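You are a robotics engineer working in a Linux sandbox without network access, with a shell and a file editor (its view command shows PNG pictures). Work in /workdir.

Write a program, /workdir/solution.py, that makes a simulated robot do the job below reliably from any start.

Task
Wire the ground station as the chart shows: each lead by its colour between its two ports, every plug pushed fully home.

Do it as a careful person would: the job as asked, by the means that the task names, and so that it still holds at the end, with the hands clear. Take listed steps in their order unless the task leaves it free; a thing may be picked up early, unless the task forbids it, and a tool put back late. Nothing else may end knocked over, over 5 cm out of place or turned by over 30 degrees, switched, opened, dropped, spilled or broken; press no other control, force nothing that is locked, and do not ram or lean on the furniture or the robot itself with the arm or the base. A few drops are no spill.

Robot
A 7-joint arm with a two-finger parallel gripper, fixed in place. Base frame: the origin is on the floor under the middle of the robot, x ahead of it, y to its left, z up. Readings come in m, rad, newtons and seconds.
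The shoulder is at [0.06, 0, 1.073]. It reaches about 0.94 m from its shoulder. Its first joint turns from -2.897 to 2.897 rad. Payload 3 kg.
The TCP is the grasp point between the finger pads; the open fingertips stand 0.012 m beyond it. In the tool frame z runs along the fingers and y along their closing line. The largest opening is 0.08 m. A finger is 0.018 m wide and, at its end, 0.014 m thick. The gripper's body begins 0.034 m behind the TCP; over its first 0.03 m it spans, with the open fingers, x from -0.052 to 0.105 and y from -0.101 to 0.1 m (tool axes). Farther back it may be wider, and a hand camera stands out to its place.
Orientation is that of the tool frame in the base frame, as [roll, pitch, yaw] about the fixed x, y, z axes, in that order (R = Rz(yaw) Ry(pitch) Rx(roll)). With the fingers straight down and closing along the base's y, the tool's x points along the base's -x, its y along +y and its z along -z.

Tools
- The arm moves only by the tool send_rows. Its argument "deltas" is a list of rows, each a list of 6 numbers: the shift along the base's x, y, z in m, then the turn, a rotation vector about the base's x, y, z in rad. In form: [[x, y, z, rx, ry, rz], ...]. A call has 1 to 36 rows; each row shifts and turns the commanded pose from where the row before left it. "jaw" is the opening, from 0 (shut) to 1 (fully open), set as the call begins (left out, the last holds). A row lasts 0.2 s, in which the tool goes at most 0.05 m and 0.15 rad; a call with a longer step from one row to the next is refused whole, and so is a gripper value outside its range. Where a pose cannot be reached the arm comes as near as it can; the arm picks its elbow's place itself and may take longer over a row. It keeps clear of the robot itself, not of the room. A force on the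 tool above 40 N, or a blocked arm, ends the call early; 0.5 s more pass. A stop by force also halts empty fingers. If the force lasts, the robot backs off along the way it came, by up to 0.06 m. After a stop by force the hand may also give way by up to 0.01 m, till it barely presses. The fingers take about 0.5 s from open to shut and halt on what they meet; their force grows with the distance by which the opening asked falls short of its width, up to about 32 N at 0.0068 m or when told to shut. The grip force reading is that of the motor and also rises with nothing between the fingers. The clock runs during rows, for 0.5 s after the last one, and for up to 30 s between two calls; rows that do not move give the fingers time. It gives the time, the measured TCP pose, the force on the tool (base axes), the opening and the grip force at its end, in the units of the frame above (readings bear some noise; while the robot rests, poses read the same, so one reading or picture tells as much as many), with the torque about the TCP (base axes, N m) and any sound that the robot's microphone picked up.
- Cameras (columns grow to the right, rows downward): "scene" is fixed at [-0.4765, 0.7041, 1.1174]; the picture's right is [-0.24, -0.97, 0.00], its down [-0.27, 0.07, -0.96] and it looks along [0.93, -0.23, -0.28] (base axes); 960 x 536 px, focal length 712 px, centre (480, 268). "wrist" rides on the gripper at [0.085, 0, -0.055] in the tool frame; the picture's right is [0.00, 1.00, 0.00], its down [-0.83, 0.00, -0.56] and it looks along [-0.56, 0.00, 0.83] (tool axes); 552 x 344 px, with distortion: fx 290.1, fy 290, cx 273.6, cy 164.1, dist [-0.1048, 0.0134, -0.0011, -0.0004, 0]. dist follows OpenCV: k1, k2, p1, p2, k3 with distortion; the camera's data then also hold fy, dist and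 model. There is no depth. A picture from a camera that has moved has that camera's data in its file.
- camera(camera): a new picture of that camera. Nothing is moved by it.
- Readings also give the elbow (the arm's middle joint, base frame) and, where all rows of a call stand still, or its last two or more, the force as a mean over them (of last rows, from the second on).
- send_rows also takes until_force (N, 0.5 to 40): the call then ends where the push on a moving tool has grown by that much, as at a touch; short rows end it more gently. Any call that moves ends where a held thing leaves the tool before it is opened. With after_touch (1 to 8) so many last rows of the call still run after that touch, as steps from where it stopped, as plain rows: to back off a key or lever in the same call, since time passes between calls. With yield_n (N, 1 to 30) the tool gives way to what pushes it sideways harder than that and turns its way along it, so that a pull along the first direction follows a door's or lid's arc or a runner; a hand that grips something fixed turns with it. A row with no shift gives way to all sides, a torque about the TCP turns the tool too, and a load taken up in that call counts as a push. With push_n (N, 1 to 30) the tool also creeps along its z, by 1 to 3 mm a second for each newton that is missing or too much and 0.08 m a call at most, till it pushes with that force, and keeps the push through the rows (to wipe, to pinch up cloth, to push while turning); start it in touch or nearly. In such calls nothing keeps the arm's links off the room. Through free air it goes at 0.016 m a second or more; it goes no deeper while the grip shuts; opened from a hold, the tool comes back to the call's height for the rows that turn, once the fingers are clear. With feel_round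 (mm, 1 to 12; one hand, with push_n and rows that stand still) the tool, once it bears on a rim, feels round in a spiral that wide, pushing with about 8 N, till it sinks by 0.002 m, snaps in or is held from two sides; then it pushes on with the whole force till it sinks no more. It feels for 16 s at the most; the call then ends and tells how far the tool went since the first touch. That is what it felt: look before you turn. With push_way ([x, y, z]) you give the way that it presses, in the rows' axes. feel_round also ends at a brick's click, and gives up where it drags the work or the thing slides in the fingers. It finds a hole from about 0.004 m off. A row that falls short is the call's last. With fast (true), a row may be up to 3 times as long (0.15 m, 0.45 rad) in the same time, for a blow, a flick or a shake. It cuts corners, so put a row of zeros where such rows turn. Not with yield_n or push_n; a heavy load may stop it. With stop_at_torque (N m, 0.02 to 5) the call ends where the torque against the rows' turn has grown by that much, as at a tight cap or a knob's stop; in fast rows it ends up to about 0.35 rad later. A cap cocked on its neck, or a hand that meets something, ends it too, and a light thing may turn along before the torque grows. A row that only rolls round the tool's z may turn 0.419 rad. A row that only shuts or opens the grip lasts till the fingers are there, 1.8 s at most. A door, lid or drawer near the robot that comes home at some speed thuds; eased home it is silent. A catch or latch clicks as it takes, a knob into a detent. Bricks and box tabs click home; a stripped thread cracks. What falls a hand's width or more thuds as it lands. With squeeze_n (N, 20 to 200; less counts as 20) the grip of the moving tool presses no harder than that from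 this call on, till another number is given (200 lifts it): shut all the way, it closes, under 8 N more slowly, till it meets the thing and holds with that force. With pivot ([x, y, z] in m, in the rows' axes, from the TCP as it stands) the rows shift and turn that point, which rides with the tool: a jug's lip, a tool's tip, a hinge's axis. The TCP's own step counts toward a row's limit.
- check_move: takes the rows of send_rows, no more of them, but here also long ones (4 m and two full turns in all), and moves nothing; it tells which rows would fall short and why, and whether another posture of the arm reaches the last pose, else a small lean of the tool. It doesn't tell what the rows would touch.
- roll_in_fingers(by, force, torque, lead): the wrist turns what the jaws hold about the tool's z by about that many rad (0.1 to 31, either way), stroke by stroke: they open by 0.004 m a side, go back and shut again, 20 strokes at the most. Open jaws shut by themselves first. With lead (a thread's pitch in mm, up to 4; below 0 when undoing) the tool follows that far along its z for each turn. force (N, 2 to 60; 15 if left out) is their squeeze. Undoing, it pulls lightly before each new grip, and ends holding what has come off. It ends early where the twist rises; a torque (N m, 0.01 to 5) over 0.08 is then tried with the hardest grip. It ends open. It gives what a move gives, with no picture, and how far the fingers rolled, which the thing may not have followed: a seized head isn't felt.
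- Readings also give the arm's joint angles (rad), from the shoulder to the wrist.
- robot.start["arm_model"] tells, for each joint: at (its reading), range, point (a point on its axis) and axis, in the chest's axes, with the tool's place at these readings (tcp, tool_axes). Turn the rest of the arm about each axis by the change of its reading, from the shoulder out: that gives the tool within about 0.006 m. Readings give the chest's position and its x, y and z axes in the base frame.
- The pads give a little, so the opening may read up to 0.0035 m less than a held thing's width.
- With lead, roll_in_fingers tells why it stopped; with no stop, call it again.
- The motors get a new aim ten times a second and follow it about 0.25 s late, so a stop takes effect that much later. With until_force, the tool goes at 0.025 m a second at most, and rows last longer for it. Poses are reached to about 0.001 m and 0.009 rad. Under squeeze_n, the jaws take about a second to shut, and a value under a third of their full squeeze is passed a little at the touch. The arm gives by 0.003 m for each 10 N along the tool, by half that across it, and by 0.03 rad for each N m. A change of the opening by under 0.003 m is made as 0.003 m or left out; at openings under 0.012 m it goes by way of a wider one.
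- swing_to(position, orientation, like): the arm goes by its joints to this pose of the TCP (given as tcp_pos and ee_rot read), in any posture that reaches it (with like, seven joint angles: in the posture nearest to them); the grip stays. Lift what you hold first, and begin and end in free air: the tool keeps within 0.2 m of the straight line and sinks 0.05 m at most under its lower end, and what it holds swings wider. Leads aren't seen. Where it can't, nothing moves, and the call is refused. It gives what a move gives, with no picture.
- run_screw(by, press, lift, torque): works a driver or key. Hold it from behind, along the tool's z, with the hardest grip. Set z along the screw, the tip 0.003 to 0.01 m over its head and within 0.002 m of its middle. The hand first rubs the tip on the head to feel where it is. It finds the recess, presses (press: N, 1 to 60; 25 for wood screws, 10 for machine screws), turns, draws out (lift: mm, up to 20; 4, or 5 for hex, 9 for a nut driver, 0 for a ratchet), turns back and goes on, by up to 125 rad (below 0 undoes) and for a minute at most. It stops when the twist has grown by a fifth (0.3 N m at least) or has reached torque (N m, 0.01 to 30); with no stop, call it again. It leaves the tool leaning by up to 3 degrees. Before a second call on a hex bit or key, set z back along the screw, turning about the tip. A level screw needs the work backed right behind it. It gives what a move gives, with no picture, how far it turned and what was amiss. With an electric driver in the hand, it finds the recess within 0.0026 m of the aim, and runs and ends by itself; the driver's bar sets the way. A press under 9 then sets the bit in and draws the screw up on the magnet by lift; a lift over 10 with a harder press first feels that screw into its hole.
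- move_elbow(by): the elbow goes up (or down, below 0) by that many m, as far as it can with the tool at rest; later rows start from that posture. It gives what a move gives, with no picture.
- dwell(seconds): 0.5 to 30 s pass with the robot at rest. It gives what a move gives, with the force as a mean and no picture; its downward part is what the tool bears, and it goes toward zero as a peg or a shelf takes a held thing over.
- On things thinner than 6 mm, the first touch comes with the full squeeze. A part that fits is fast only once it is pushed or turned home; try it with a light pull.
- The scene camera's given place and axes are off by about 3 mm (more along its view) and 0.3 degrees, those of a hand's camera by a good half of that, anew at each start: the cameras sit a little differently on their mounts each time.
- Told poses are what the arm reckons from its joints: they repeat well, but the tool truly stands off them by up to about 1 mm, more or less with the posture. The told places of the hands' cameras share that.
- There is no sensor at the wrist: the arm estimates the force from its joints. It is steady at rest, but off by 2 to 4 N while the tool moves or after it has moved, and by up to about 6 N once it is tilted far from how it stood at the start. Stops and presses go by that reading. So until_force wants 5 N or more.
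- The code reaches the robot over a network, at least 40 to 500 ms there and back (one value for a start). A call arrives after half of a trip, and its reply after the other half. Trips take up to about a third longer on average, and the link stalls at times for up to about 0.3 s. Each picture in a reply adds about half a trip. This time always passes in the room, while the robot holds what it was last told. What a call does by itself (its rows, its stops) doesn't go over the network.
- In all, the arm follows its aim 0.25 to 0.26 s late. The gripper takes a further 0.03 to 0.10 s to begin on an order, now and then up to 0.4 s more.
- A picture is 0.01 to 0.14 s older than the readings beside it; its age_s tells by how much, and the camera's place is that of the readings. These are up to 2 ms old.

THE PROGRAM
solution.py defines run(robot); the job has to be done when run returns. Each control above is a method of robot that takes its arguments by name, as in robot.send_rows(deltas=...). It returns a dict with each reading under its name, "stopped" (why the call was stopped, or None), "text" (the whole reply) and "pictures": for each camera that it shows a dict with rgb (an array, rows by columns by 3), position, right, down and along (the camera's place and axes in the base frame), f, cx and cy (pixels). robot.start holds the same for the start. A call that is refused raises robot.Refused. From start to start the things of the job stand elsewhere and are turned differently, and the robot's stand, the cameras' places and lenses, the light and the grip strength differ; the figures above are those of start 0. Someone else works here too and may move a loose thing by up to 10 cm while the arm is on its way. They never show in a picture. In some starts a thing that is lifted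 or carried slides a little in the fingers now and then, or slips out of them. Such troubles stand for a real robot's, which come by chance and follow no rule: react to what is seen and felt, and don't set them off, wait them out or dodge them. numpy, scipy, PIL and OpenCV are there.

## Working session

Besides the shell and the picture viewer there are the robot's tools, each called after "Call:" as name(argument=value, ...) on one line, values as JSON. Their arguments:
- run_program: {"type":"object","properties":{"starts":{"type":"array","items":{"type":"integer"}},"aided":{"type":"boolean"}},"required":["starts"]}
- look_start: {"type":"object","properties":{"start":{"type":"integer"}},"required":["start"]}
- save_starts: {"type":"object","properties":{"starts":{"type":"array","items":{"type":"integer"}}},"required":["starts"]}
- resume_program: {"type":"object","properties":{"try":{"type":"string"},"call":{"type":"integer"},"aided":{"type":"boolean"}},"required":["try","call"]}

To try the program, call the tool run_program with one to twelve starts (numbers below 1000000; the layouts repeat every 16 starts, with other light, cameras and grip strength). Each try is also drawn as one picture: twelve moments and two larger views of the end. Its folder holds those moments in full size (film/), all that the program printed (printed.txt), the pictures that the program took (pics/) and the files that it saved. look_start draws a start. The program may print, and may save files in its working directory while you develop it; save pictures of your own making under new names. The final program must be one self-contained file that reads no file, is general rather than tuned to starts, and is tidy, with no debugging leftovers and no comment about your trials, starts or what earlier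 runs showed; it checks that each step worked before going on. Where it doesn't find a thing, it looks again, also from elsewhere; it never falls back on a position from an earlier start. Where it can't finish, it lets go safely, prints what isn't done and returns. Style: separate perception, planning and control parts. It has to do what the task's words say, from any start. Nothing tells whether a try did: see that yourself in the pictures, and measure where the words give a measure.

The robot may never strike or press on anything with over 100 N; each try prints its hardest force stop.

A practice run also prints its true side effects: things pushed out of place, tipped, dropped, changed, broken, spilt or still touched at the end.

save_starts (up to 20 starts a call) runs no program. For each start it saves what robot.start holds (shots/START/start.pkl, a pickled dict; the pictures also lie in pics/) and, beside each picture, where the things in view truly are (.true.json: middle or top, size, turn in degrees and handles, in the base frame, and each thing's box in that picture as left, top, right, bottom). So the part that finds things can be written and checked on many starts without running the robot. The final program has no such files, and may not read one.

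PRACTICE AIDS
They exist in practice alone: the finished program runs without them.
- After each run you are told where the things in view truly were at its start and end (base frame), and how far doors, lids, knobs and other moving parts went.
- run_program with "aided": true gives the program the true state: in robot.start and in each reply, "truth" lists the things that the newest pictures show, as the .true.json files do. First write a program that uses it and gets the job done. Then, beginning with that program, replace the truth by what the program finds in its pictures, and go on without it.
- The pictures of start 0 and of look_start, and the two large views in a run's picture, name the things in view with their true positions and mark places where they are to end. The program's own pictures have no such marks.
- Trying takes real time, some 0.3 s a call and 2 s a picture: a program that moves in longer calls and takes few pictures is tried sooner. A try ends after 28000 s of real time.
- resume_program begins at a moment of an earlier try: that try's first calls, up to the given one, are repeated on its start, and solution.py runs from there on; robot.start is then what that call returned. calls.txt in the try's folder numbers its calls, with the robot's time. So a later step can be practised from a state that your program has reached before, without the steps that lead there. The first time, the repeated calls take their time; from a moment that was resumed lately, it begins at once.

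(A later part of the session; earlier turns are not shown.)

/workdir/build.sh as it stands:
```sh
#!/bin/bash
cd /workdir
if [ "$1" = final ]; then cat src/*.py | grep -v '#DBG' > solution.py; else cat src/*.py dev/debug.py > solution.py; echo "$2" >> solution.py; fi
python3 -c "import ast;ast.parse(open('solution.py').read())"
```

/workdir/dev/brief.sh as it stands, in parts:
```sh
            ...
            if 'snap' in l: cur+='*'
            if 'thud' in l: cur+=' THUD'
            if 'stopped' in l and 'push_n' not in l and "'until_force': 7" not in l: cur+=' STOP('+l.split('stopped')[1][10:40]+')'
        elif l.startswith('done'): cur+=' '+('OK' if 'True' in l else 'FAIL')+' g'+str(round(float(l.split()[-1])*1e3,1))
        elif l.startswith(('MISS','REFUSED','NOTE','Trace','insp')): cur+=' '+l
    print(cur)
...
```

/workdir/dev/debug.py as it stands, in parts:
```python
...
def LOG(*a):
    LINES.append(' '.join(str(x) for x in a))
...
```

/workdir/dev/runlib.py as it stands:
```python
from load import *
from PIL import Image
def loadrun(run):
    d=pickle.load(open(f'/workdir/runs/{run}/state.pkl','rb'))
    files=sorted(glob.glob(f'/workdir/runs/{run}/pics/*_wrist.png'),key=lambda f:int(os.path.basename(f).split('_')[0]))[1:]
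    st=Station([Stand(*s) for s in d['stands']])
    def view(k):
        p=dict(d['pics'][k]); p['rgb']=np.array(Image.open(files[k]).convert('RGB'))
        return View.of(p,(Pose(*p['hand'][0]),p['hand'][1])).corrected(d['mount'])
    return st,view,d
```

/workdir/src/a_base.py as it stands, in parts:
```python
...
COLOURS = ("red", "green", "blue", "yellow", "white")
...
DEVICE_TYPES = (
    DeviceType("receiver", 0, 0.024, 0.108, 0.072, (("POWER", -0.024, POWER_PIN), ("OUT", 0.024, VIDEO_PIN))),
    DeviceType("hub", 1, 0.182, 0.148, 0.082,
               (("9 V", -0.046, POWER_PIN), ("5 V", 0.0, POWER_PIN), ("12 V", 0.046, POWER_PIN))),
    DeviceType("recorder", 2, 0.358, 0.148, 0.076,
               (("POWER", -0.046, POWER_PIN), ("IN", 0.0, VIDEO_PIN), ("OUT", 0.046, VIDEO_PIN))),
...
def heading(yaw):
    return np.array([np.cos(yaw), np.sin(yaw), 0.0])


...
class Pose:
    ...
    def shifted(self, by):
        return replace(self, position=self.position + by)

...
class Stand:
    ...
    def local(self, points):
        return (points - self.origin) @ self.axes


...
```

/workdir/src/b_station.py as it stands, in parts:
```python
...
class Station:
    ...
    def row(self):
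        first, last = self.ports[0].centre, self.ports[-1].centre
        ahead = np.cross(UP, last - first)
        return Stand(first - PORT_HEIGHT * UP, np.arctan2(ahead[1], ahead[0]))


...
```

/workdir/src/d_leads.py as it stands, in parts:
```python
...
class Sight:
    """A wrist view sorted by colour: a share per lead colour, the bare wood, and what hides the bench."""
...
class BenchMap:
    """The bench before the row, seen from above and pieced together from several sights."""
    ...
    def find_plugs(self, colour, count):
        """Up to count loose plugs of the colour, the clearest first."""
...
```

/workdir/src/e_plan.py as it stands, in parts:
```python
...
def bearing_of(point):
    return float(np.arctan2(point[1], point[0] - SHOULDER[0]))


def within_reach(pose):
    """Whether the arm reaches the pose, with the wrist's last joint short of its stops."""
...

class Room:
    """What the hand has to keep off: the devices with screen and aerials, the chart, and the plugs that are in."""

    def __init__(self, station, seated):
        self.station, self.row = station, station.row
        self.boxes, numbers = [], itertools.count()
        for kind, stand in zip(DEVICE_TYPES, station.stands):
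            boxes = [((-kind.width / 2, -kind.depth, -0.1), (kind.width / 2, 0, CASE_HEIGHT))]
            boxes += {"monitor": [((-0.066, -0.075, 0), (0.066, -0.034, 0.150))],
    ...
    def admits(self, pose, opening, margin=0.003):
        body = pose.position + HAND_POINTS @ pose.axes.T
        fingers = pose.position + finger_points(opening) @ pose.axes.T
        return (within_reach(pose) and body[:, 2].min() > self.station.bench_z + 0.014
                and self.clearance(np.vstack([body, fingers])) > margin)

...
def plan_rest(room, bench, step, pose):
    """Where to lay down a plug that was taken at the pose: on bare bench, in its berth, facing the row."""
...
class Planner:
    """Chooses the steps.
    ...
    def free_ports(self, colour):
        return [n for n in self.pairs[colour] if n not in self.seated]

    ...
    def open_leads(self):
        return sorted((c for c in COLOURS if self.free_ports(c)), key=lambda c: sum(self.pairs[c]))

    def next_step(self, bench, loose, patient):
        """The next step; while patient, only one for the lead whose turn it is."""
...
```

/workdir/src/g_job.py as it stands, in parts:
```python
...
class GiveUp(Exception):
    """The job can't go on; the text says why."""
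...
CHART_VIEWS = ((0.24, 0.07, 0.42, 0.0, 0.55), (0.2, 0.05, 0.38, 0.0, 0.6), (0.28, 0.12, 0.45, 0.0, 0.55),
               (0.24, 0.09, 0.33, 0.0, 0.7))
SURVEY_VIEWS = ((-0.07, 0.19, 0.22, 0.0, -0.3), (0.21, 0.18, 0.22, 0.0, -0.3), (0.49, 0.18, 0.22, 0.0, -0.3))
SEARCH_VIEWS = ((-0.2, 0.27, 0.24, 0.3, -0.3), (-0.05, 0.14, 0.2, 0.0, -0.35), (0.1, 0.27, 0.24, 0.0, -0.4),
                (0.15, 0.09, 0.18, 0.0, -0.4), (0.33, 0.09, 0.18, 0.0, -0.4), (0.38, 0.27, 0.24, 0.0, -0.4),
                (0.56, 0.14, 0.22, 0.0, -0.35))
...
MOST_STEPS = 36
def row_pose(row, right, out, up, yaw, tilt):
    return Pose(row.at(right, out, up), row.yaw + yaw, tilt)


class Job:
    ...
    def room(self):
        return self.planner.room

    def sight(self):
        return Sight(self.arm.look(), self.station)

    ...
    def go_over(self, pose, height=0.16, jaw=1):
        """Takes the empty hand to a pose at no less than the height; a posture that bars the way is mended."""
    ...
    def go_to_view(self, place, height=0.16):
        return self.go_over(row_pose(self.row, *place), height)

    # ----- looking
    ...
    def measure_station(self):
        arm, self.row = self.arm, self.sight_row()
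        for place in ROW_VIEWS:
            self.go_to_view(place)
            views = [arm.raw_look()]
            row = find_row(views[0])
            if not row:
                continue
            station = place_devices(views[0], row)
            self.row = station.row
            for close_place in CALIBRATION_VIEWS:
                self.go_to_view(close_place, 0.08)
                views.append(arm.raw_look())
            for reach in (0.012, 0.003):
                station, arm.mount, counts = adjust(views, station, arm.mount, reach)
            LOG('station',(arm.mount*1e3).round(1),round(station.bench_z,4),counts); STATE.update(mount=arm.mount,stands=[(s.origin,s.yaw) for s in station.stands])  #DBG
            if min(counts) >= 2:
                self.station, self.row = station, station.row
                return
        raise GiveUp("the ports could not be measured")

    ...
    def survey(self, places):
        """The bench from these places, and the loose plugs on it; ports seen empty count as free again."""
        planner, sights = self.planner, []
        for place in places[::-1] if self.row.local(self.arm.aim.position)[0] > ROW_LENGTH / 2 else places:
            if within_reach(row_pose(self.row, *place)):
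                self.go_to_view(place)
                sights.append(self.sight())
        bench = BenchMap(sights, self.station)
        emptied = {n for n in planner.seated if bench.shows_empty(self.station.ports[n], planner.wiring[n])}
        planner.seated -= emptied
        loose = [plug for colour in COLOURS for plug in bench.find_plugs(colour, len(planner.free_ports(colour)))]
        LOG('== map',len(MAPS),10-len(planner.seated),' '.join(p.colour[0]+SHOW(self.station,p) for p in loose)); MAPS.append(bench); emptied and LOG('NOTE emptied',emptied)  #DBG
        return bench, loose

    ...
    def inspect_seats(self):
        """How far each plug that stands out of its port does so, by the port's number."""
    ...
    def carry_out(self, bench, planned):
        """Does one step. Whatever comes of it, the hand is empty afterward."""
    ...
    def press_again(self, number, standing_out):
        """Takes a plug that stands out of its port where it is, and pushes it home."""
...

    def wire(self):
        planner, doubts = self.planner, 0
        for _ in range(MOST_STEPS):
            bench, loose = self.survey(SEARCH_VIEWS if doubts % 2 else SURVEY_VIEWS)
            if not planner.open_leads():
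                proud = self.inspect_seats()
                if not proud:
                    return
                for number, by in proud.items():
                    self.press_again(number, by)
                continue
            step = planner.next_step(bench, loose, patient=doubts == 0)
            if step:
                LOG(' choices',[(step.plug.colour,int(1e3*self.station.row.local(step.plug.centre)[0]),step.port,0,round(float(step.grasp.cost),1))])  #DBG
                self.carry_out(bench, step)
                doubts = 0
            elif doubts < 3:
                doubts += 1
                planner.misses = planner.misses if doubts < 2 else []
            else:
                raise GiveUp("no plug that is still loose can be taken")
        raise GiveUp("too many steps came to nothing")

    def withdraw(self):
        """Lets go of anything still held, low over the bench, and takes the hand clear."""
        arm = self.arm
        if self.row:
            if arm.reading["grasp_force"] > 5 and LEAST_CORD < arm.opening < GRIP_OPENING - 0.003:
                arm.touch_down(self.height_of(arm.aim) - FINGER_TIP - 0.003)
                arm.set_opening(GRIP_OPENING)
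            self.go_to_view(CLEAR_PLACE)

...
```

```bash
cd /workdir; python3 - <<'E'
p='src/g_job.py'; s=open(p).read()
old=s[s.index('    def wire(self):'):s.index('    def withdraw(self):')]
new='''    def find_step(self):
        """The bench and the next step, or None when every port has its plug.

        With no step in sight it looks again from elsewhere, and only then turns to another lead.
        """
        planner = self.planner
        for places, patient in ((SURVEY_VIEWS, True), (SEARCH_VIEWS, True), (SURVEY_VIEWS, False), (SEARCH_VIEWS, False)):
            bench, loose = self.survey(places)
            step = planner.open_leads() and planner.next_step(bench, loose, patient)
            if step or not planner.open_leads():
                return bench, step or None
            if not patient:
                planner.misses.clear()
        raise GiveUp("no plug that is still loose can be taken")

    def wire(self):
        pressed = set()
        for _ in range(MOST_STEPS):
            bench, step = self.find_step()
            if step:
                LOG(' choices',[(step.plug.colour,int(1e3*self.station.row.local(step.plug.centre)[0]),step.port,0,round(float(step.grasp.cost),1))])  #DBG
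                self.carry_out(bench, step)
                pressed.clear()
                continue
            proud = {number: by for number, by in self.inspect_seats().items() if number not in pressed}
            if not proud:
                return
            for number, by in proud.items():
                self.press_again(number, by)
                pressed.add(number)
        raise GiveUp("too many steps came to nothing")

'''
s=s.replace(old,new); open(p,'w').write(s)
E
cd dev; cat > t10.py <<'E'
from runlib import *
import time,builtins,re
builtins.LOG=print
W=['green', 'yellow', 'green', 'blue', 'red', 'blue', 'yellow', 'white', 'red', 'white']
def states(run):
    st,view,d=loadrun(run); pics=[]; seated=set()
    for l in open(f'/workdir/runs/{run}/log.txt'):
        if l.startswith('  pic'): pics.append(int(l.split()[1]))
        if l.startswith(' choices'): port=re.search(r"', -?\d+, (\w+),",l)[1]
        if l.startswith(' done True'): seated.add(int(port))
        if l.startswith('== map'): yield int(l.split()[2]),st,(lambda ks=pics[-3:]: BenchMap([Sight(view(k),st) for k in ks],st)),set(seated)
if __name__=='__main__':
  for arg in sys.argv[1:]:
    run,ms=arg.split(':'); ms=eval('['+ms+']')
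    for m,st,mk,seated in states(run):
        if m in ms:
            t=time.time(); bench=mk(); P=Planner(st,W); P.seated=seated
            loose=[p for c in COLOURS for p in bench.find_plugs(c,len(P.free_ports(c)))]; t1=time.time()
            s=P.next_step(bench,loose,True); L=lambda p:(st.row.local(p)[:2]*1e3).round().astype(int).tolist()
            if not s: print(run,m,'none',[(p.colour,L(p.centre)) for p in loose]); continue
            print(run,m,s.plug.colour,L(s.plug.centre),'>',s.port,[L(v) for v in s.via],np.round(s.berth,2),round(s.grasp.cost,1),s.grasp.on_cord,s.port is None and L(plan_rest(P.room,bench,s,s.grasp.pose).position),f'{t1-t:.1f}+{time.time()-t1:.1f}s')
    print([P.room.admits(row_pose(st.row,k.middle, 0.045, 0.13, 0.0, -0.35),0.08,0.008) for k in DEVICE_TYPES],[within_reach(row_pose(st.row,*v)) for v in SURVEY_VIEWS+SEARCH_VIEWS+CHART_VIEWS])
E
python3 t10.py 010_start0:0,2,4,6,8,10,13 010_start1:0,1,2,3,7,9,11 010_start6:4,6,8,12 010_start11:0,4,8,12,17
```

```text
010_start0 0 red [-49, 54] > None [] [ -inf -0.22] 0.6 False [-229, 232] 3.3+0.0s
010_start0 2 red [-64, 92] > None [] [ -inf -0.12] 0.0 False [-210, 212] 3.0+0.0s
010_start0 4 red [-64, 92] > None [] [ -inf -0.12] 0.0 False [-210, 212] 3.1+0.0s
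010_start0 6 yellow [347, 201] > 6 [] [-inf  inf] 0.0 False False 2.3+0.1s
010_start0 8 blue [523, 94] > 3 [[523, 160], [62, 160]] [-inf  inf] 0.0 False False 1.9+0.1s
010_start0 10 white [-118, 149] > 9 [[-118, 160], [552, 160]] [-inf  inf] 0.1 False False 1.6+0.1s
010_start0 13 red [57, 111] > 4 [] [-inf  inf] 0.0 False False 1.2+0.1s
[np.False_, np.False_, np.True_, np.True_] [np.True_, np.True_, np.True_, np.False_, np.False_, np.True_, np.True_, np.True_, np.True_, np.True_, np.True_, np.True_, np.True_, np.True_]
010_start1 0 red [-4, 70] > None [] [ -inf -0.22] 0.0 False [-230, 172] 3.0+0.0s
010_start1 1 red [48, 100] > None [] [ -inf -0.17] 0.0 False [-171, 132] 3.0+0.0s
010_start1 2 white [145, 81] > None [] [ -inf -0.12] 0.0 False [-121, 112] 2.8+0.0s
010_start1 3 white [198, 111] > None [] [ -inf -0.06] 0.0 False [-62, 132] 2.9+0.0s
010_start1 7 yellow [348, 132] > 1 [] [-inf  inf] 0.0 False False 2.5+0.1s
010_start1 9 blue [445, 129] > 3 [[445, 160], [182, 160]] [-inf  inf] 0.3 False False 1.9+0.1s
010_start1 11 white [-12, 168] > 9 [[-12, 160], [612, 160]] [-inf  inf] 0.2 False False 1.7+0.1s
[np.True_, np.True_, np.True_, np.True_] [np.True_, np.True_, np.True_, np.True_, np.True_, np.True_, np.True_, np.True_, np.True_, np.True_, np.True_, np.True_, np.True_, np.True_]
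010_start6 4 green [225, 111] > 0 [] [-inf  inf] 0.2 False False 2.8+0.1s
010_start6 6 yellow [337, 200] > 1 [] [-inf  inf] 0.1 False False 2.4+0.1s
010_start6 8 blue [448, 73] > 3 [] [-inf  inf] 3.4 False False 1.8+1.1s
010_start6 12 none [('red', [-202, 203]), ('red', [-161, 165]), ('blue', [392, 52]), ('white', [-62, 138]), ('white', [-97, 171])]
[np.False_, np.True_, np.True_, np.True_] [np.True_, np.True_, np.True_, np.False_, np.False_, np.True_, np.True_, np.True_, np.True_, np.True_, np.True_, np.True_, np.True_, np.True_]
010_start11 0 blue [429, 42] > None [] [0.47  inf] 0.2 False [503, 172] 3.1+0.0s
010_start11 4 white [214, 88] > None [] [ -inf -0.12] 0.8 False [-121, 122] 2.9+0.0s
010_start11 8 yellow [325, 171] > 1 [] [-inf  inf] 0.2 False False 2.2+0.1s
010_start11 12 white [-76, 126] > 7 [[-76, 200], [524, 200]] [-inf  inf] 0.0 False False 1.4+0.1s
010_start11 17 red [-151, 168] > 8 [[-151, 200], [504, 200]] [-inf  inf] 0.0 False False 1.2+0.1s
[np.False_, np.False_, np.True_, np.True_] [np.True_, np.True_, np.True_, np.False_, np.False_, np.True_, np.True_, np.True_, np.True_, np.True_, np.True_, np.True_, np.True_, np.True_]
```

```bash
cd /workdir; python3 - <<'E'
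p='src/g_job.py'; s=open(p).read()
s=s.replace('''        return self.go_over(row_pose(self.row, *place), height)
''','''        return self.go_over(drawn_within_reach(row_pose(self.row, *place)), height)
''')
s=s.replace('''            if within_reach(row_pose(self.row, *place)):
                self.go_to_view(place)
                sights.append(self.sight())
''','''            self.go_to_view(place)
            sights.append(self.sight())
''')
open(p,'w').write(s)
p='src/e_plan.py'; s=open(p).read()
s=s.replace('''class Room:''','''def drawn_within_reach(view):
    """A pose to look from, drawn toward the robot and tipped away from it as far as the reach asks."""
    for _ in range(15):
        if not within_reach(view):
            view = replace(view.shifted(-0.01 * heading(bearing_of(view.position))), tilt=view.tilt + 0.04)
    return view


class Room:''')
open(p,'w').write(s)
E
./build.sh dev ""
```

```text
(no output)
```

Call:
run_program(starts=[112,114,116,117,118,119,120,121,122,124,125,126], aided=false)

```text
start 112: the program ran to its end; ended at 910 s after 410 calls; force stops 0; side effects: none; picture: runs/013_start112/film.png
truly, at the start (base frame, m): red lead middle [0.127, 0.741, 0.743]; red plug middle [0.238, 0.794, 0.746], turned -78.0 degrees; red plug middle [0.25, 0.736, 0.746], turned -78.0 degrees; white lead middle [0.247, 0.607, 0.743]; white plug middle [0.339, 0.693, 0.746], turned -61.0 degrees; white plug middle [0.368, 0.64, 0.746], turned -61.0 degrees; green lead middle [0.322, 0.484, 0.743]; green plug middle [0.412, 0.568, 0.746], turned -61.0 degrees; green plug middle [0.441, 0.516, 0.746], turned -61.0 degrees; yellow lead middle [0.313, 0.341, 0.741]; yellow plug middle [0.37, 0.452, 0.746],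 turned -41.0 degrees; yellow plug middle [0.415, 0.413, 0.746], turned -41.0 degrees; blue lead middle [0.53, 0.271, 0.743]; blue plug middle [0.614, 0.362, 0.746], turned -57.0 degrees; blue plug middle [0.646, 0.311, 0.746], turned -57.0 degrees
truly, at the end (base frame, m): red lead middle [0.517, 0.467, 0.763]; red plug middle [0.658, 0.432, 0.776], turned -45.0 degrees; red plug middle [0.463, 0.627, 0.776], turned -45.0 degrees; white lead middle [0.583, 0.381, 0.753]; white plug middle [0.694, 0.4, 0.776], turned -45.0 degrees; white plug middle [0.589, 0.504, 0.776], turned -45.0 degrees; green lead middle [0.267, 0.661, 0.756]; green plug middle [0.302, 0.788, 0.776], turned -45.0 degrees; green plug middle [0.398, 0.692, 0.776], turned -45.0 degrees; yellow lead middle [0.386, 0.585, 0.76]; yellow plug middle [0.337, 0.756, 0.776], turned -45.0 degrees; yellow plug middle [0.556, 0.537, 0.776], turned -45.0 degrees; blue lead middle [0.397, 0.53, 0.757]; blue plug middle [0.43, 0.66, 0.776], turned -45.0 degrees; blue plug middle [0.522, 0.568, 0.776], turned -45.0 degrees
All five leads are wired as the chart shows.
seated 10 t 909.8 surveys 16

start 114: the program ran to its end; ended at 1035 s after 391 calls; force stops 0; side effects: none; picture: runs/013_start114/film.png
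truly, at the start (base frame, m): red lead middle [0.0, 0.548, 0.744]; red plug middle [0.085, 0.64, 0.746], turned -56.0 degrees; red plug middle [0.115, 0.587, 0.747], turned -56.0 degrees; white lead middle [0.107, 0.541, 0.743]; white plug middle [0.213, 0.608, 0.746], turned -72.0 degrees; white plug middle [0.233, 0.551, 0.746], turned -72.0 degrees; green lead middle [0.226, 0.358, 0.743]; green plug middle [0.249, 0.479, 0.746], turned -25.0 degrees; green plug middle [0.303, 0.454, 0.746], turned -25.0 degrees; yellow lead middle [0.301, 0.316, 0.743]; yellow plug middle [0.347, 0.433, 0.746], turned -35.0 degrees; yellow plug middle [0.396, 0.398, 0.746], turned -35.0 degrees; blue lead middle [0.405, 0.199, 0.743]; blue plug middle [0.495, 0.284, 0.746], turned -61.0 degrees; blue plug middle [0.524, 0.231, 0.746], turned -61.0 degrees
truly, at the end (base frame, m): red lead middle [0.383, 0.411, 0.766]; red plug middle [0.517, 0.361, 0.776], turned -45.0 degrees; red plug middle [0.322, 0.556, 0.776], turned -149.0 degrees; white lead middle [0.442, 0.307, 0.757]; white plug middle [0.552, 0.329, 0.776], turned -45.0 degrees; white plug middle [0.448, 0.433, 0.776], turned -45.0 degrees; green lead middle [0.127, 0.588, 0.756]; green plug middle [0.16, 0.717, 0.776], turned -45.0 degrees; green plug middle [0.256, 0.621, 0.776], turned -45.0 degrees; yellow lead middle [0.244, 0.516, 0.759]; yellow plug middle [0.196, 0.685, 0.776], turned -45.0 degrees; yellow plug middle [0.415, 0.466, 0.776], turned -45.0 degrees; blue lead middle [0.253, 0.462, 0.756]; blue plug middle [0.289, 0.589, 0.776], turned -45.0 degrees; blue plug middle [0.381, 0.497, 0.775], turned -45.0 degrees
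All five leads are wired as the chart shows.
seated 10 t 1034.9 surveys 15

start 116: the program ran to its end; ended at 879 s after 396 calls; force stops 0; side effects: none; picture: runs/013_start116/film.png
truly, at the start (base frame, m): red lead middle [0.033, 0.517, 0.743]; red plug middle [0.063, 0.636, 0.746], turned -29.0 degrees; red plug middle [0.116, 0.607, 0.746], turned -29.0 degrees; white lead middle [0.137, 0.433, 0.744]; white plug middle [0.165, 0.555, 0.746], turned -24.0 degrees; white plug middle [0.219, 0.529, 0.746], turned -30.0 degrees; green lead middle [0.182, 0.392, 0.743]; green plug middle [0.245, 0.497, 0.746], turned -41.0 degrees; green plug middle [0.287, 0.456, 0.746], turned -45.0 degrees; yellow lead middle [0.309, 0.31, 0.743]; yellow plug middle [0.356, 0.427, 0.746], turned -36.0 degrees; yellow plug middle [0.404, 0.392, 0.746], turned -36.0 degrees; blue lead middle [0.345, 0.173, 0.743]; blue plug middle [0.389, 0.287, 0.746], turned -35.0 degrees; blue plug middle [0.438, 0.253, 0.746], turned -35.0 degrees
truly, at the end (base frame, m): red lead middle [0.354, 0.391, 0.759]; red plug middle [0.322, 0.556, 0.776], turned -45.0 degrees; red plug middle [0.517, 0.361, 0.776], turned -45.0 degrees; white lead middle [0.437, 0.305, 0.76]; white plug middle [0.552, 0.329, 0.776], turned -45.0 degrees; white plug middle [0.448, 0.433, 0.776], turned -45.0 degrees; green lead middle [0.127, 0.588, 0.756]; green plug middle [0.16, 0.717, 0.776], turned -45.0 degrees; green plug middle [0.256, 0.621, 0.776], turned -45.0 degrees; yellow lead middle [0.244, 0.516, 0.759]; yellow plug middle [0.196, 0.685, 0.776], turned -45.0 degrees; yellow plug middle [0.415, 0.466, 0.776], turned -46.0 degrees; blue lead middle [0.253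, 0.463, 0.756]; blue plug middle [0.289, 0.589, 0.776], turned -45.0 degrees; blue plug middle [0.381, 0.497, 0.776], turned -45.0 degrees
All five leads are wired as the chart shows.
seated 10 t 879.0 surveys 16

start 117: the program ran to its end; ended at 972 s after 390 calls; force stops 0; side effects: none; picture: runs/013_start117/film.png
truly, at the start (base frame, m): red lead middle [0.211, 0.582, 0.743]; red plug middle [0.279, 0.686, 0.746], turned -47.0 degrees; red plug middle [0.319, 0.641, 0.746], turned -47.0 degrees; white lead middle [0.222, 0.477, 0.743]; white plug middle [0.336, 0.531, 0.746], turned -79.0 degrees; white plug middle [0.348, 0.472, 0.746], turned -79.0 degrees; green lead middle [0.366, 0.386, 0.744]; green plug middle [0.406, 0.506, 0.746], turned -31.0 degrees; green plug middle [0.457, 0.466, 0.747], turned -37.0 degrees; yellow lead middle [0.407, 0.371, 0.743]; yellow plug middle [0.505, 0.45, 0.746], turned -65.0 degrees; yellow plug middle [0.528, 0.395, 0.746], turned -60.0 degrees; blue lead middle [0.554, 0.143, 0.743]; blue plug middle [0.559, 0.266, 0.746], turned -16.0 degrees; blue plug middle [0.617, 0.249, 0.746], turned -16.0 degrees; wiring chart middle [0.645, 0.734, 0.963], turned -46.0 degrees
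truly, at the end (base frame, m): red lead middle [0.495, 0.421, 0.767]; red plug middle [0.658, 0.361, 0.776], turned -45.0 degrees; red plug middle [0.463, 0.556, 0.776], turned -45.0 degrees; white lead middle [0.576, 0.308, 0.757]; white plug middle [0.694, 0.329, 0.776], turned -45.0 degrees; white plug middle [0.589, 0.433, 0.776], turned -45.0 degrees; green lead middle [0.339, 0.57, 0.779]; green plug middle [0.302, 0.717, 0.776], turned -45.0 degrees; green plug middle [0.398, 0.621, 0.776], turned -44.0 degrees; yellow lead middle [0.403, 0.52, 0.763]; yellow plug middle [0.337, 0.685, 0.776], turned -44.0 degrees; yellow plug middle [0.556, 0.466, 0.776], turned -45.0 degrees; blue lead middle [0.399, 0.458, 0.757]; blue plug middle [0.43, 0.589, 0.776], turned -45.0 degrees; blue plug middle [0.522, 0.497, 0.776], turned -45.0 degrees
All five leads are wired as the chart shows.
seated 10 t 972.0 surveys 15

start 118: the program ran to its end; ended at 1467 s after 666 calls; force stops 2, the hardest at 40 N; side effects: none; picture: runs/013_start118/film.png
truly, at the start (base frame, m): red lead middle [0.112, 0.673, 0.743]; red plug middle [0.214, 0.743, 0.746], turned -70.0 degrees; red plug middle [0.234, 0.687, 0.746], turned -70.0 degrees; white lead middle [0.275, 0.522, 0.743]; white plug middle [0.291, 0.64, 0.746], turned -28.0 degrees; white plug middle [0.352, 0.628, 0.746], turned -25.0 degrees; green lead middle [0.265, 0.485, 0.745]; green plug middle [0.375, 0.542, 0.747], turned -79.0 degrees; green plug middle [0.389, 0.481, 0.746], turned -72.0 degrees; yellow lead middle [0.321, 0.295, 0.742]; yellow plug middle [0.338, 0.421, 0.746], turned -22.0 degrees; yellow plug middle [0.393, 0.396, 0.747], turned -19.0 degrees; blue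 lead middle [0.422, 0.364, 0.757]; blue plug middle [0.523, 0.424, 0.746], turned -84.0 degrees; blue plug middle [0.543, 0.372, 0.746], turned 2.0 degrees
truly, at the end (base frame, m): red lead middle [0.443, 0.462, 0.759]; red plug middle [0.587, 0.432, 0.775], turned -45.0 degrees; red plug middle [0.392, 0.627, 0.775], turned -44.0 degrees; white lead middle [0.524, 0.448, 0.776]; white plug middle [0.518, 0.504, 0.776], turned 136.0 degrees; white plug middle [0.623, 0.399, 0.776], turned -45.0 degrees; green lead middle [0.242, 0.636, 0.759]; green plug middle [0.23, 0.786, 0.776], turned -42.0 degrees; green plug middle [0.327, 0.691, 0.776], turned -42.0 degrees; yellow lead middle [0.315, 0.586, 0.761]; yellow plug middle [0.267, 0.756, 0.776], turned -45.0 degrees; yellow plug middle [0.486, 0.537, 0.776], turned -45.0 degrees; blue lead middle [0.336, 0.539, 0.758]; blue plug middle [0.359, 0.658, 0.775], turned 136.0 degrees; blue plug middle [0.452, 0.568, 0.776], turned 135.0 degrees
All five leads are wired as the chart shows.
seated 10 t 1466.8 surveys 29

start 119: the program ran to its end; ended at 1126 s after 461 calls; force stops 0; side effects: none; picture: runs/013_start119/film.png
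truly, at the start (base frame, m): red lead middle [0.13, 0.524, 0.743]; red plug middle [0.224, 0.604, 0.746], turned -64.0 degrees; red plug middle [0.25, 0.55, 0.746], turned -64.0 degrees; white lead middle [0.259, 0.413, 0.743]; white plug middle [0.295, 0.533, 0.746], turned -31.0 degrees; white plug middle [0.346, 0.503, 0.746], turned -31.0 degrees; green lead middle [0.367, 0.372, 0.743]; green plug middle [0.437, 0.474, 0.746], turned -49.0 degrees; green plug middle [0.476, 0.429, 0.746], turned -49.0 degrees; yellow lead middle [0.462, 0.219, 0.744]; yellow plug middle [0.459, 0.343, 0.746], turned -12.0 degrees; yellow plug middle [0.517, 0.333, 0.746], turned -14.0 degrees; blue lead middle [0.514, 0.189, 0.744]; blue plug middle [0.613, 0.277, 0.746], turned -57.0 degrees; blue plug middle [0.624, 0.213, 0.746], turned -57.0 degrees
truly, at the end (base frame, m): red lead middle [0.461, 0.355, 0.758]; red plug middle [0.427, 0.521, 0.775], turned -45.0 degrees; red plug middle [0.623, 0.326, 0.776], turned -45.0 degrees; white lead middle [0.525, 0.263, 0.756]; white plug middle [0.553, 0.398, 0.776], turned -45.0 degrees; white plug middle [0.658, 0.293, 0.776], turned -45.0 degrees; green lead middle [0.257, 0.54, 0.757]; green plug middle [0.266, 0.682, 0.776], turned -45.0 degrees; green plug middle [0.363, 0.586, 0.776], turned -45.0 degrees; yellow lead middle [0.355, 0.484, 0.761]; yellow plug middle [0.301, 0.649, 0.776], turned -44.0 degrees; yellow plug middle [0.521, 0.431, 0.776], turned -45.0 degrees; blue lead middle [0.387, 0.487, 0.768]; blue plug middle [0.487, 0.462, 0.776], turned -45.0 degrees; blue plug middle [0.395, 0.553, 0.776], turned -45.0 degrees
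All five leads are wired as the chart shows.
seated 10 t 1125.4 surveys 18

start 120: the simulator could not run this start; take another

start 121: the program did not end by itself; ended at 677 s after 319 calls; force stops 0; side effects: ground white lead a is still touched; picture: runs/013_start121/film.png
truly, at the start (base frame, m): red lead middle [0.13, 0.485, 0.743]; red plug middle [0.157, 0.606, 0.746], turned -25.0 degrees; red plug middle [0.209, 0.578, 0.746], turned -29.0 degrees; white lead middle [0.231, 0.497, 0.743]; white plug middle [0.293, 0.606, 0.746], turned -39.0 degrees; white plug middle [0.337, 0.565, 0.746], turned -45.0 degrees; green lead middle [0.299, 0.387, 0.743]; green plug middle [0.372, 0.486, 0.746], turned -51.0 degrees; green plug middle [0.41, 0.44, 0.746], turned -51.0 degrees; yellow lead middle [0.225, 0.294, 0.741]; yellow plug middle [0.297, 0.397, 0.747], turned -48.0 degrees; yellow plug middle [0.336, 0.352, 0.746], turned -49.0 degrees; blue lead middle [0.385, 0.156, 0.742]; blue plug middle [0.453, 0.259, 0.746], turned -48.0 degrees; blue plug middle [0.494, 0.214, 0.746], turned -48.0 degrees
truly, at the end (base frame, m): red lead middle [-0.058, 0.642, 0.743]; red plug middle [-0.039, 0.77, 0.746], turned -16.0 degrees; red plug middle [0.009, 0.737, 0.746], turned -24.0 degrees; white lead middle [0.511, 0.288, 0.766]; white plug middle [0.597, 0.302, 0.788], turned -45.0 degrees; white plug middle [0.518, 0.433, 0.776], turned -45.0 degrees; green lead middle [0.205, 0.583, 0.754]; green plug middle [0.231, 0.717, 0.776], turned -45.0 degrees; green plug middle [0.327, 0.621, 0.776], turned -45.0 degrees; yellow lead middle [0.316, 0.515, 0.759]; yellow plug middle [0.267, 0.685, 0.776], turned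 -45.0 degrees; yellow plug middle [0.486, 0.466, 0.776], turned -45.0 degrees; blue lead middle [0.323, 0.462, 0.758]; blue plug middle [0.36, 0.589, 0.776], turned -45.0 degrees; blue plug middle [0.452, 0.497, 0.776], turned -45.0 degrees

start 122: the program ran to its end; ended at 953 s after 394 calls; force stops 0; side effects: none; picture: runs/013_start122/film.png
truly, at the start (base frame, m): red lead middle [0.125, 0.749, 0.743]; red plug middle [0.223, 0.825, 0.746], turned -67.0 degrees; red plug middle [0.247, 0.77, 0.746], turned -67.0 degrees; white lead middle [0.332, 0.513, 0.745]; white plug middle [0.343, 0.639, 0.746], turned -17.0 degrees; white plug middle [0.399, 0.617, 0.746], turned -18.0 degrees; green lead middle [0.358, 0.466, 0.743]; green plug middle [0.448, 0.55, 0.746], turned -58.0 degrees; green plug middle [0.477, 0.497, 0.746], turned -63.0 degrees; yellow lead middle [0.439, 0.364, 0.743]; yellow plug middle [0.53, 0.45, 0.746], turned -60.0 degrees; yellow plug middle [0.56, 0.398, 0.746], turned -60.0 degrees; blue lead middle [0.5, 0.273, 0.743]; blue plug middle [0.597, 0.349, 0.746], turned -66.0 degrees; blue plug middle [0.621, 0.294, 0.746], turned -66.0 degrees
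truly, at the end (base frame, m): red lead middle [0.516, 0.468, 0.761]; red plug middle [0.658, 0.432, 0.775], turned -45.0 degrees; red plug middle [0.463, 0.627, 0.776], turned -45.0 degrees; white lead middle [0.581, 0.379, 0.756]; white plug middle [0.694, 0.4, 0.776], turned -45.0 degrees; white plug middle [0.589, 0.504, 0.776], turned -45.0 degrees; green lead middle [0.269, 0.659, 0.756]; green plug middle [0.302, 0.788, 0.776], turned -45.0 degrees; green plug middle [0.398, 0.692, 0.776], turned -45.0 degrees; yellow lead middle [0.386, 0.587, 0.759]; yellow plug middle [0.337, 0.756, 0.776], turned -45.0 degrees; yellow plug middle [0.556, 0.537, 0.776], turned -45.0 degrees; blue lead middle [0.396, 0.531, 0.757]; blue plug middle [0.43, 0.66, 0.776], turned -45.0 degrees; blue plug middle [0.522, 0.568, 0.776], turned -45.0 degrees
All five leads are wired as the chart shows.
seated 10 t 953.2 surveys 15

start 124: the program ran to its end; ended at 1482 s after 591 calls; force stops 0; side effects: none; picture: runs/013_start124/film.png
truly, at the start (base frame, m): red lead middle [0.148, 0.615, 0.743]; red plug middle [0.178, 0.734, 0.746], turned -28.0 degrees; red plug middle [0.231, 0.706, 0.746], turned -28.0 degrees; white lead middle [0.225, 0.484, 0.743]; white plug middle [0.257, 0.605, 0.746], turned -29.0 degrees; white plug middle [0.31, 0.577, 0.746], turned -29.0 degrees; green lead middle [0.359, 0.436, 0.743]; green plug middle [0.381, 0.557, 0.746], turned -28.0 degrees; green plug middle [0.434, 0.528, 0.746], turned -28.0 degrees; yellow lead middle [0.334, 0.327, 0.743]; yellow plug middle [0.391, 0.438, 0.746], turned -41.0 degrees; yellow plug middle [0.436, 0.399, 0.746], turned -41.0 degrees; blue lead middle [0.45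, 0.2, 0.743]; blue plug middle [0.485, 0.318, 0.746], turned -31.0 degrees; blue plug middle [0.537, 0.287, 0.746], turned -31.0 degrees
truly, at the end (base frame, m): red lead middle [0.426, 0.461, 0.759]; red plug middle [0.392, 0.627, 0.776], turned -45.0 degrees; red plug middle [0.587, 0.432, 0.776], turned -45.0 degrees; white lead middle [0.31, 0.341, 0.709]; white plug middle [0.407, 0.421, 0.75], turned 152.0 degrees; white plug middle [0.272, 0.288, 0.55], turned -134.0 degrees; green lead middle [0.202, 0.656, 0.755]; green plug middle [0.231, 0.788, 0.776], turned -45.0 degrees; green plug middle [0.327, 0.692, 0.776], turned -45.0 degrees; yellow lead middle [0.316, 0.585, 0.759]; yellow plug middle [0.267, 0.756, 0.776], turned -45.0 degrees; yellow plug middle [0.486, 0.537, 0.776], turned -45.0 degrees; blue lead middle [0.324, 0.533, 0.756]; blue plug middle [0.36, 0.66, 0.776], turned -45.0 degrees; blue plug middle [0.452, 0.567, 0.775], turned -45.0 degrees
Not finished, as no plug that is still loose can be taken: no white plug in recorder OUT; no white plug in monitor IN.
seated 8 t 1482.1 surveys 28

start 125: the simulator could not run this start; take another

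start 126: the simulator could not run this start; take another
```

```bash
cd /workdir; ls runs | grep 013; ls runs/013_start121 runs/013_start120; cat runs/013_start121/printed.txt | tail; tail -3 runs/013_start121/calls.txt; sed -i "s/elif l.startswith(('MISS'/elif l.startswith('insp'): cur+=' '+l[5:]\n        elif l.startswith(('MISS'/; s/if 'thud' in l: cur+=' THUD'/if 'thud' in l: cur+=' THUD'\n            if ' pop' in l: cur+=' POP'\n            if 'SHORT' in l: cur+=' SHORT'/" dev/brief.sh; dev/brief.sh 013_start112 013_start114 013_start116 013_start118 013_start119 013_start124 | sed 's/NOTE //g'
```

```text
013_start112
013_start114
013_start116
013_start117
013_start118
013_start119
013_start120
013_start121
013_start122
013_start124
013_start125
013_start126
runs/013_start120:
pics
printed.txt
solution.py

runs/013_start121:
calls.txt
film
film.png
pics
printed.txt
solution.py
317 654.0 s send_rows
318 670.3 s send_rows
319 676.6 s send_rows
# 013_start112

m0 10/10 red@-49>None c0.6 rest [-229.  232.]
m1 10/10 red@-1>None c0.0 rest [-171.  172.]
m2 10/10 white@92>None c0.0 rest [-121.  162.]
m3 10/10 white@150>None c0.3 rest [149.  76.]
m4 10/10 white@151>None c0.1 rest [-62. 132.]
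m5 10/10 green@233>0 c0.0 p20* OK g0.1
m6 9/9 green@288>2 c0.0 p20* OK g0.1
m7 8/8 yellow@346>6 c0.1 p20* OK g0.0
m8 7/7 yellow@260>1 c0.5 p20* OK g0.2
m9 6/6 blue@523>3 c0.0 p20* OK g0.3
m10 5/5 blue@386>5 c0.3 p20* OK g-1.1
m11 4/4 white@-64>7 c0.0 p20* OK g-0.2
m12 3/3 white@198>9 c0.4 p20* OK g-0.2
m13 2/2 red@-172>4 c0.0 p20* OK g-0.4
m14 1/1 red@-61>8 c0.5 p20* OK g0.2
m15 0/0 0:0.3/93 1:-0.1/92 2:0.1/91 3:0.2/93 4:-1.8/94 5:-1.0/93 6:-0.8/89 7:-0.3/92 8:-0.5/93 9:-0.2/91
# 013_start114

m0 10/10 red@1>None c0.0 rest [-230.  171.]
m1 10/10 red@58>None c0.6 CORD rest [-171.  210.]
m2 10/10 white@114>None c0.4 rest [-121.  172.]
m3 10/10 white@167>None c0.1 rest [-62. 153.]
m4 10/10 green@231>0 c0.0 p20* OK g0.2
m5 9/9 green@282>2 c0.0 p20* OK g0.1
m6 8/8 yellow@333>1 c0.0 p20* OK g-0.2
m7 7/7 yellow@347>6 c0.9 p20* OK g0.3
m8 6/6 blue@543>3 c0.0 p20* OK g-0.4
m9 5/5 blue@383>5 c0.2 p20* OK g-0.6
m10 4/4 white@-63>7 c0.0 p20 p30* OK g-0.7
m11 3/3 white@197>9 c0.5 p20* OK g-0.5
m12 2/2 red@-167>4 c0.1 p20* OK g-0.4
m13 1/1 red@-80>8 c0.5 p20* OK g-0.5
m14 0/0 0:-0.1/93 1:-0.6/92 2:-0.9/91 3:-0.5/94 4:-2.2/94 5:-0.8/93 6:-1.3/89 7:-1.3/95 8:-1.1/93 9:-1.8/94
# 013_start116
 swing [ 1.2 -0.4 -0.   2.4  0.   1.2  0.4] None
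m0 10/10 red@-10>None c0.0 rest [-230.  172.]
m1 10/10 red@44>None c0.0 rest [-171.  172.]
m2 10/10 white@119>None c0.0 rest [-120.  172.]
m3 10/10 white@171>None c0.2 rest [-61. 152.]
m4 10/10 green@215>0 c0.0 p20* OK g-1.0
m5 9/9 green@270>2 c0.0 p20* OK g-1.2 swing [ 1.2 -0.4 -0.   2.4  0.   1.2  0.4] None
m6 8/8 yellow@344>1 c0.0 p20* OK g-0.0
m7 7/7 yellow@347>6 c0.6 p20* OK g-1.4
m8 6/6 blue@466>3 c0.2 p20* OK g-1.0
m9 5/5 blue@509>5 c0.3 p20* OK g-1.8
m10 4/4 white@-63>7 c0.0 p20* OK g-0.4
m11 3/3 white@198>9 c0.5 p20* OK g-0.9
m12 2/2 red@-171>8 c0.0 p20* OK g-0.7
m13 0/1
m14 1/1 red@308>4 c0.3 p20* OK g-1.3
m15 0/0 0:0.1/93 1:-0.4/92 2:-0.5/91 3:-0.4/92 4:-2.0/94 5:-0.9/93 6:-1.0/89 7:-1.3/94 8:-0.2/93 9:-1.1/93
# 013_start118
 swing [ 1.1 -0.1  0.   2.1  0.   1.2  0.3] None
m0 10/10 red@19>None c0.0 rest [-221.  233.]
m1 10/10 red@71>None c0.0 rest [-171.  172.]
m2 10/10 white@148>None c0.0 rest [-121.  171.] THUD
m3 10/10 white@195>None c1.1 rest [-91. 172.]
m4 10/10 green@171>0 c0.1 p20* OK g-0.6
m5 9/9 green@172>2 c0.2 p20* OK g-0.4
m6 8/8 yellow@336>1 c0.1 p20* OK g-0.5
m7 7/7 yellow@349>6 c2.6 p20* OK g0.8
m8 6/6 blue@461>3 c0.0 p20* OK g-1.0
m9 5/5 blue@375>5 c1.0 p20* OK g-1.1
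m10 4/4 white@-63>9 c0.0 REFUSED 0.012 rest [-101.  202.]
m11 4/4 white@38>9 c0.0 p20 p30 p30 FAIL g5.2 REFUSED 0.0146 rest [ 47. 232.]
m12 4/4 white@30>9 c1.7 MISS
m13 4/4 white@217>None c1.7 CORD MISS
m14 4/4 white@217>None c1.6 CORD rest [192. 265.]
m15 4/4 red@-171>4 c0.0 p20* OK g-0.1
m16 3/3 red@-41>8 c0.5 p20* OK g-1.4
m17 2/2 white@182>9 c2.5 p20 p30 p30 FAIL g8.4 REFUSED 0.0122 rest [127. 217.]
m18 2/2 white@276>7 c3.2 swing [ 1.1 -0.1  0.   2.1  0.   1.2  0.3] None MISS
m19 2/2 white@277>None c1.3 CORD MISS
m20 2/2 white@140>None c1.7 CORD MISS
m21 2/2
m22 2/2 white@276>None c1.7 CORD MISS
m23 2/2 white@277>None c2.8 CORD MISS
m24 2/2 white@276>None c3.7 CORD rest [397. 144.]
m25 2/2 white@442>9 c2.5 p20* OK g-2.3 swing [ 1.1 -0.1  0.   2.1  0.   1.2  0.3] None
m26 1/1 white@249>7 c2.2 p20 p30* OK g-1.0
m27 0/0 0:1.9/87 1:-0.3/90 2:0.1/89 3:0.4/93 4:-1.4/93 5:-1.0/93 6:-1.1/90 7:4.5/74 8:-0.4/92 9:-1.2/79 p20 p30 p30 FAIL g4.5
m28 0/0 0:1.6/88 1:-0.4/91 2:0.2/88 3:0.6/92 4:-1.5/93 5:-1.0/93 6:-1.2/90 7:4.1/73 8:-0.5/92 9:-1.4/79
# 013_start119
 SHORT swing [ 0.9 -0.3  0.   2.3  0.   1.2  0.1] None
m0 10/10 red@25>None c0.0 rest [-230.  172.]
m1 10/10 red@80>None c0.0 rest [-170.  161.]
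m2 10/10 white@125>None c0.0 rest [-121.  172.]
m3 10/10 white@179>None c0.0 rest [-61. 122.]
m4 10/10 green@267>0 c0.3 p20* OK g0.4
m5 9/9 green@319>None c1.8 CORD rest [298. 279.] POP
m6 10/10 emptied {0} green@273>2 c0.0 p20* OK g-0.2
m7 9/9 green@22>0 c0.2 p20* OK g-0.1
m8 8/8 yellow@377>1 c0.0 p20* OK g-0.2
m9 7/7 yellow@392>None c3.4 CORD rest [299. 398.] swing [ 0.9 -0.3  0.   2.3  0.   1.2  0.1] None
m10 7/7 yellow@360>6 c1.4 p20* OK g-0.8
m11 6/6 blue@466>3 c0.2 p20* OK g-0.4
m12 5/5 blue@422>5 c1.0 p20* OK g-0.6
m13 4/4 white@-62>9 c0.0 p20* OK g-0.1
m14 3/3 white@281>7 c0.5 p20* OK g0.0 swing [ 0.9 -0.3  0.   2.3  0.   1.2  0.1] None
m15 2/2 red@-172>8 c0.0 p20* OK g-0.3
m16 1/1 red@292>4 c0.5 p20* OK g1.2
m17 0/0 0:-0.4/93 1:-0.1/92 2:-0.4/92 3:-0.2/92 4:-0.9/93 5:-1.2/93 6:-1.2/89 7:-1.3/94 8:-0.7/92 9:-1.6/93
# 013_start124

m0 10/10 red@0>None c0.0 rest [-220.  232.]
m1 10/10 red@54>None c0.0 rest [-171.  172.]
m2 10/10 white@147>None c0.0 rest [-121.  172.]
m3 10/10 white@199>None c0.1 rest [-111.  172.]
m4 10/10 green@268>0 c0.0 p20* OK g-0.6
m5 9/9 green@316>2 c0.0 p20* OK g0.1
m6 8/8 yellow@240>1 c0.2 p20 p30 p30 FAIL g3.3 REFUSED 0.0118 rest [196. 173.]
m7 8/8 yellow@298>6 c0.0 p20* OK g0.1
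m8 7/7 yellow@195>1 c0.2 p20* OK g-1.1
m9 6/6 blue@511>3 c0.2 p20* OK g-1.7
m10 5/5 blue@384>5 c0.6 p20* OK g-0.5
m11 4/4 white@-93>7 c0.0 p20* OK g-0.4
m12 3/3 white@391>None c0.6 CORD MISS
m13 3/3 white@392>None c0.8 CORD MISS
m14 3/3 white@392>None c1.1 CORD MISS
m15 3/3 white@393>None c1.4 CORD MISS
m16 3/3 white@393>None c1.7 CORD POP rest [358. 275.]
m17 3/4 emptied {7} white@376>7 c0.0 p20 p30 p30 FAIL g5.7 REFUSED 0.0118 rest [413. 171.]
m18 4/4 white@406>7 c1.9 p20 p30 p30 FAIL g6.6 REFUSED 0.0118 rest [453. 178.]
m19 4/4 white@452>9 c2.1 MISS
m20 3/4
m21 3/4
m22 3/4 red@-170>8 c0.1 p20* OK g-1.2
m23 2/3 red@231>4 c0.5 p20* OK g-2.1
m24 1/2
m25 1/2
m26 2/2
m27 1/2
```

```bash
cd /workdir; cat > dev/pick.py <<'E'
import sys
from PIL import Image
tiles=[]
for arg in sys.argv[1:]:
    run,ms=arg.split(':'); im=Image.open(f'/workdir/runs/{run}/maps.png'); w=im.width//4; h=191
    for m in eval('['+ms+']'): tiles.append(im.crop(((m%4)*w,(m//4)*h,(m%4+1)*w,(m//4+1)*h)))
M=Image.new('RGB',(4*w,h*((len(tiles)+3)//4)))
for k,t in enumerate(tiles): M.paste(t,((k%4)*w,(k//4)*h))
M.save('/tmp/m.png')
E
python3 dev/pick.py 013_start124:3,4,6,7,11,12,16,17,18,19,20,26 013_start118:3,4,10,11,12,15,17,18,25,26,27 013_start119:5,6,9,10,13
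```

```text
(no output)
```

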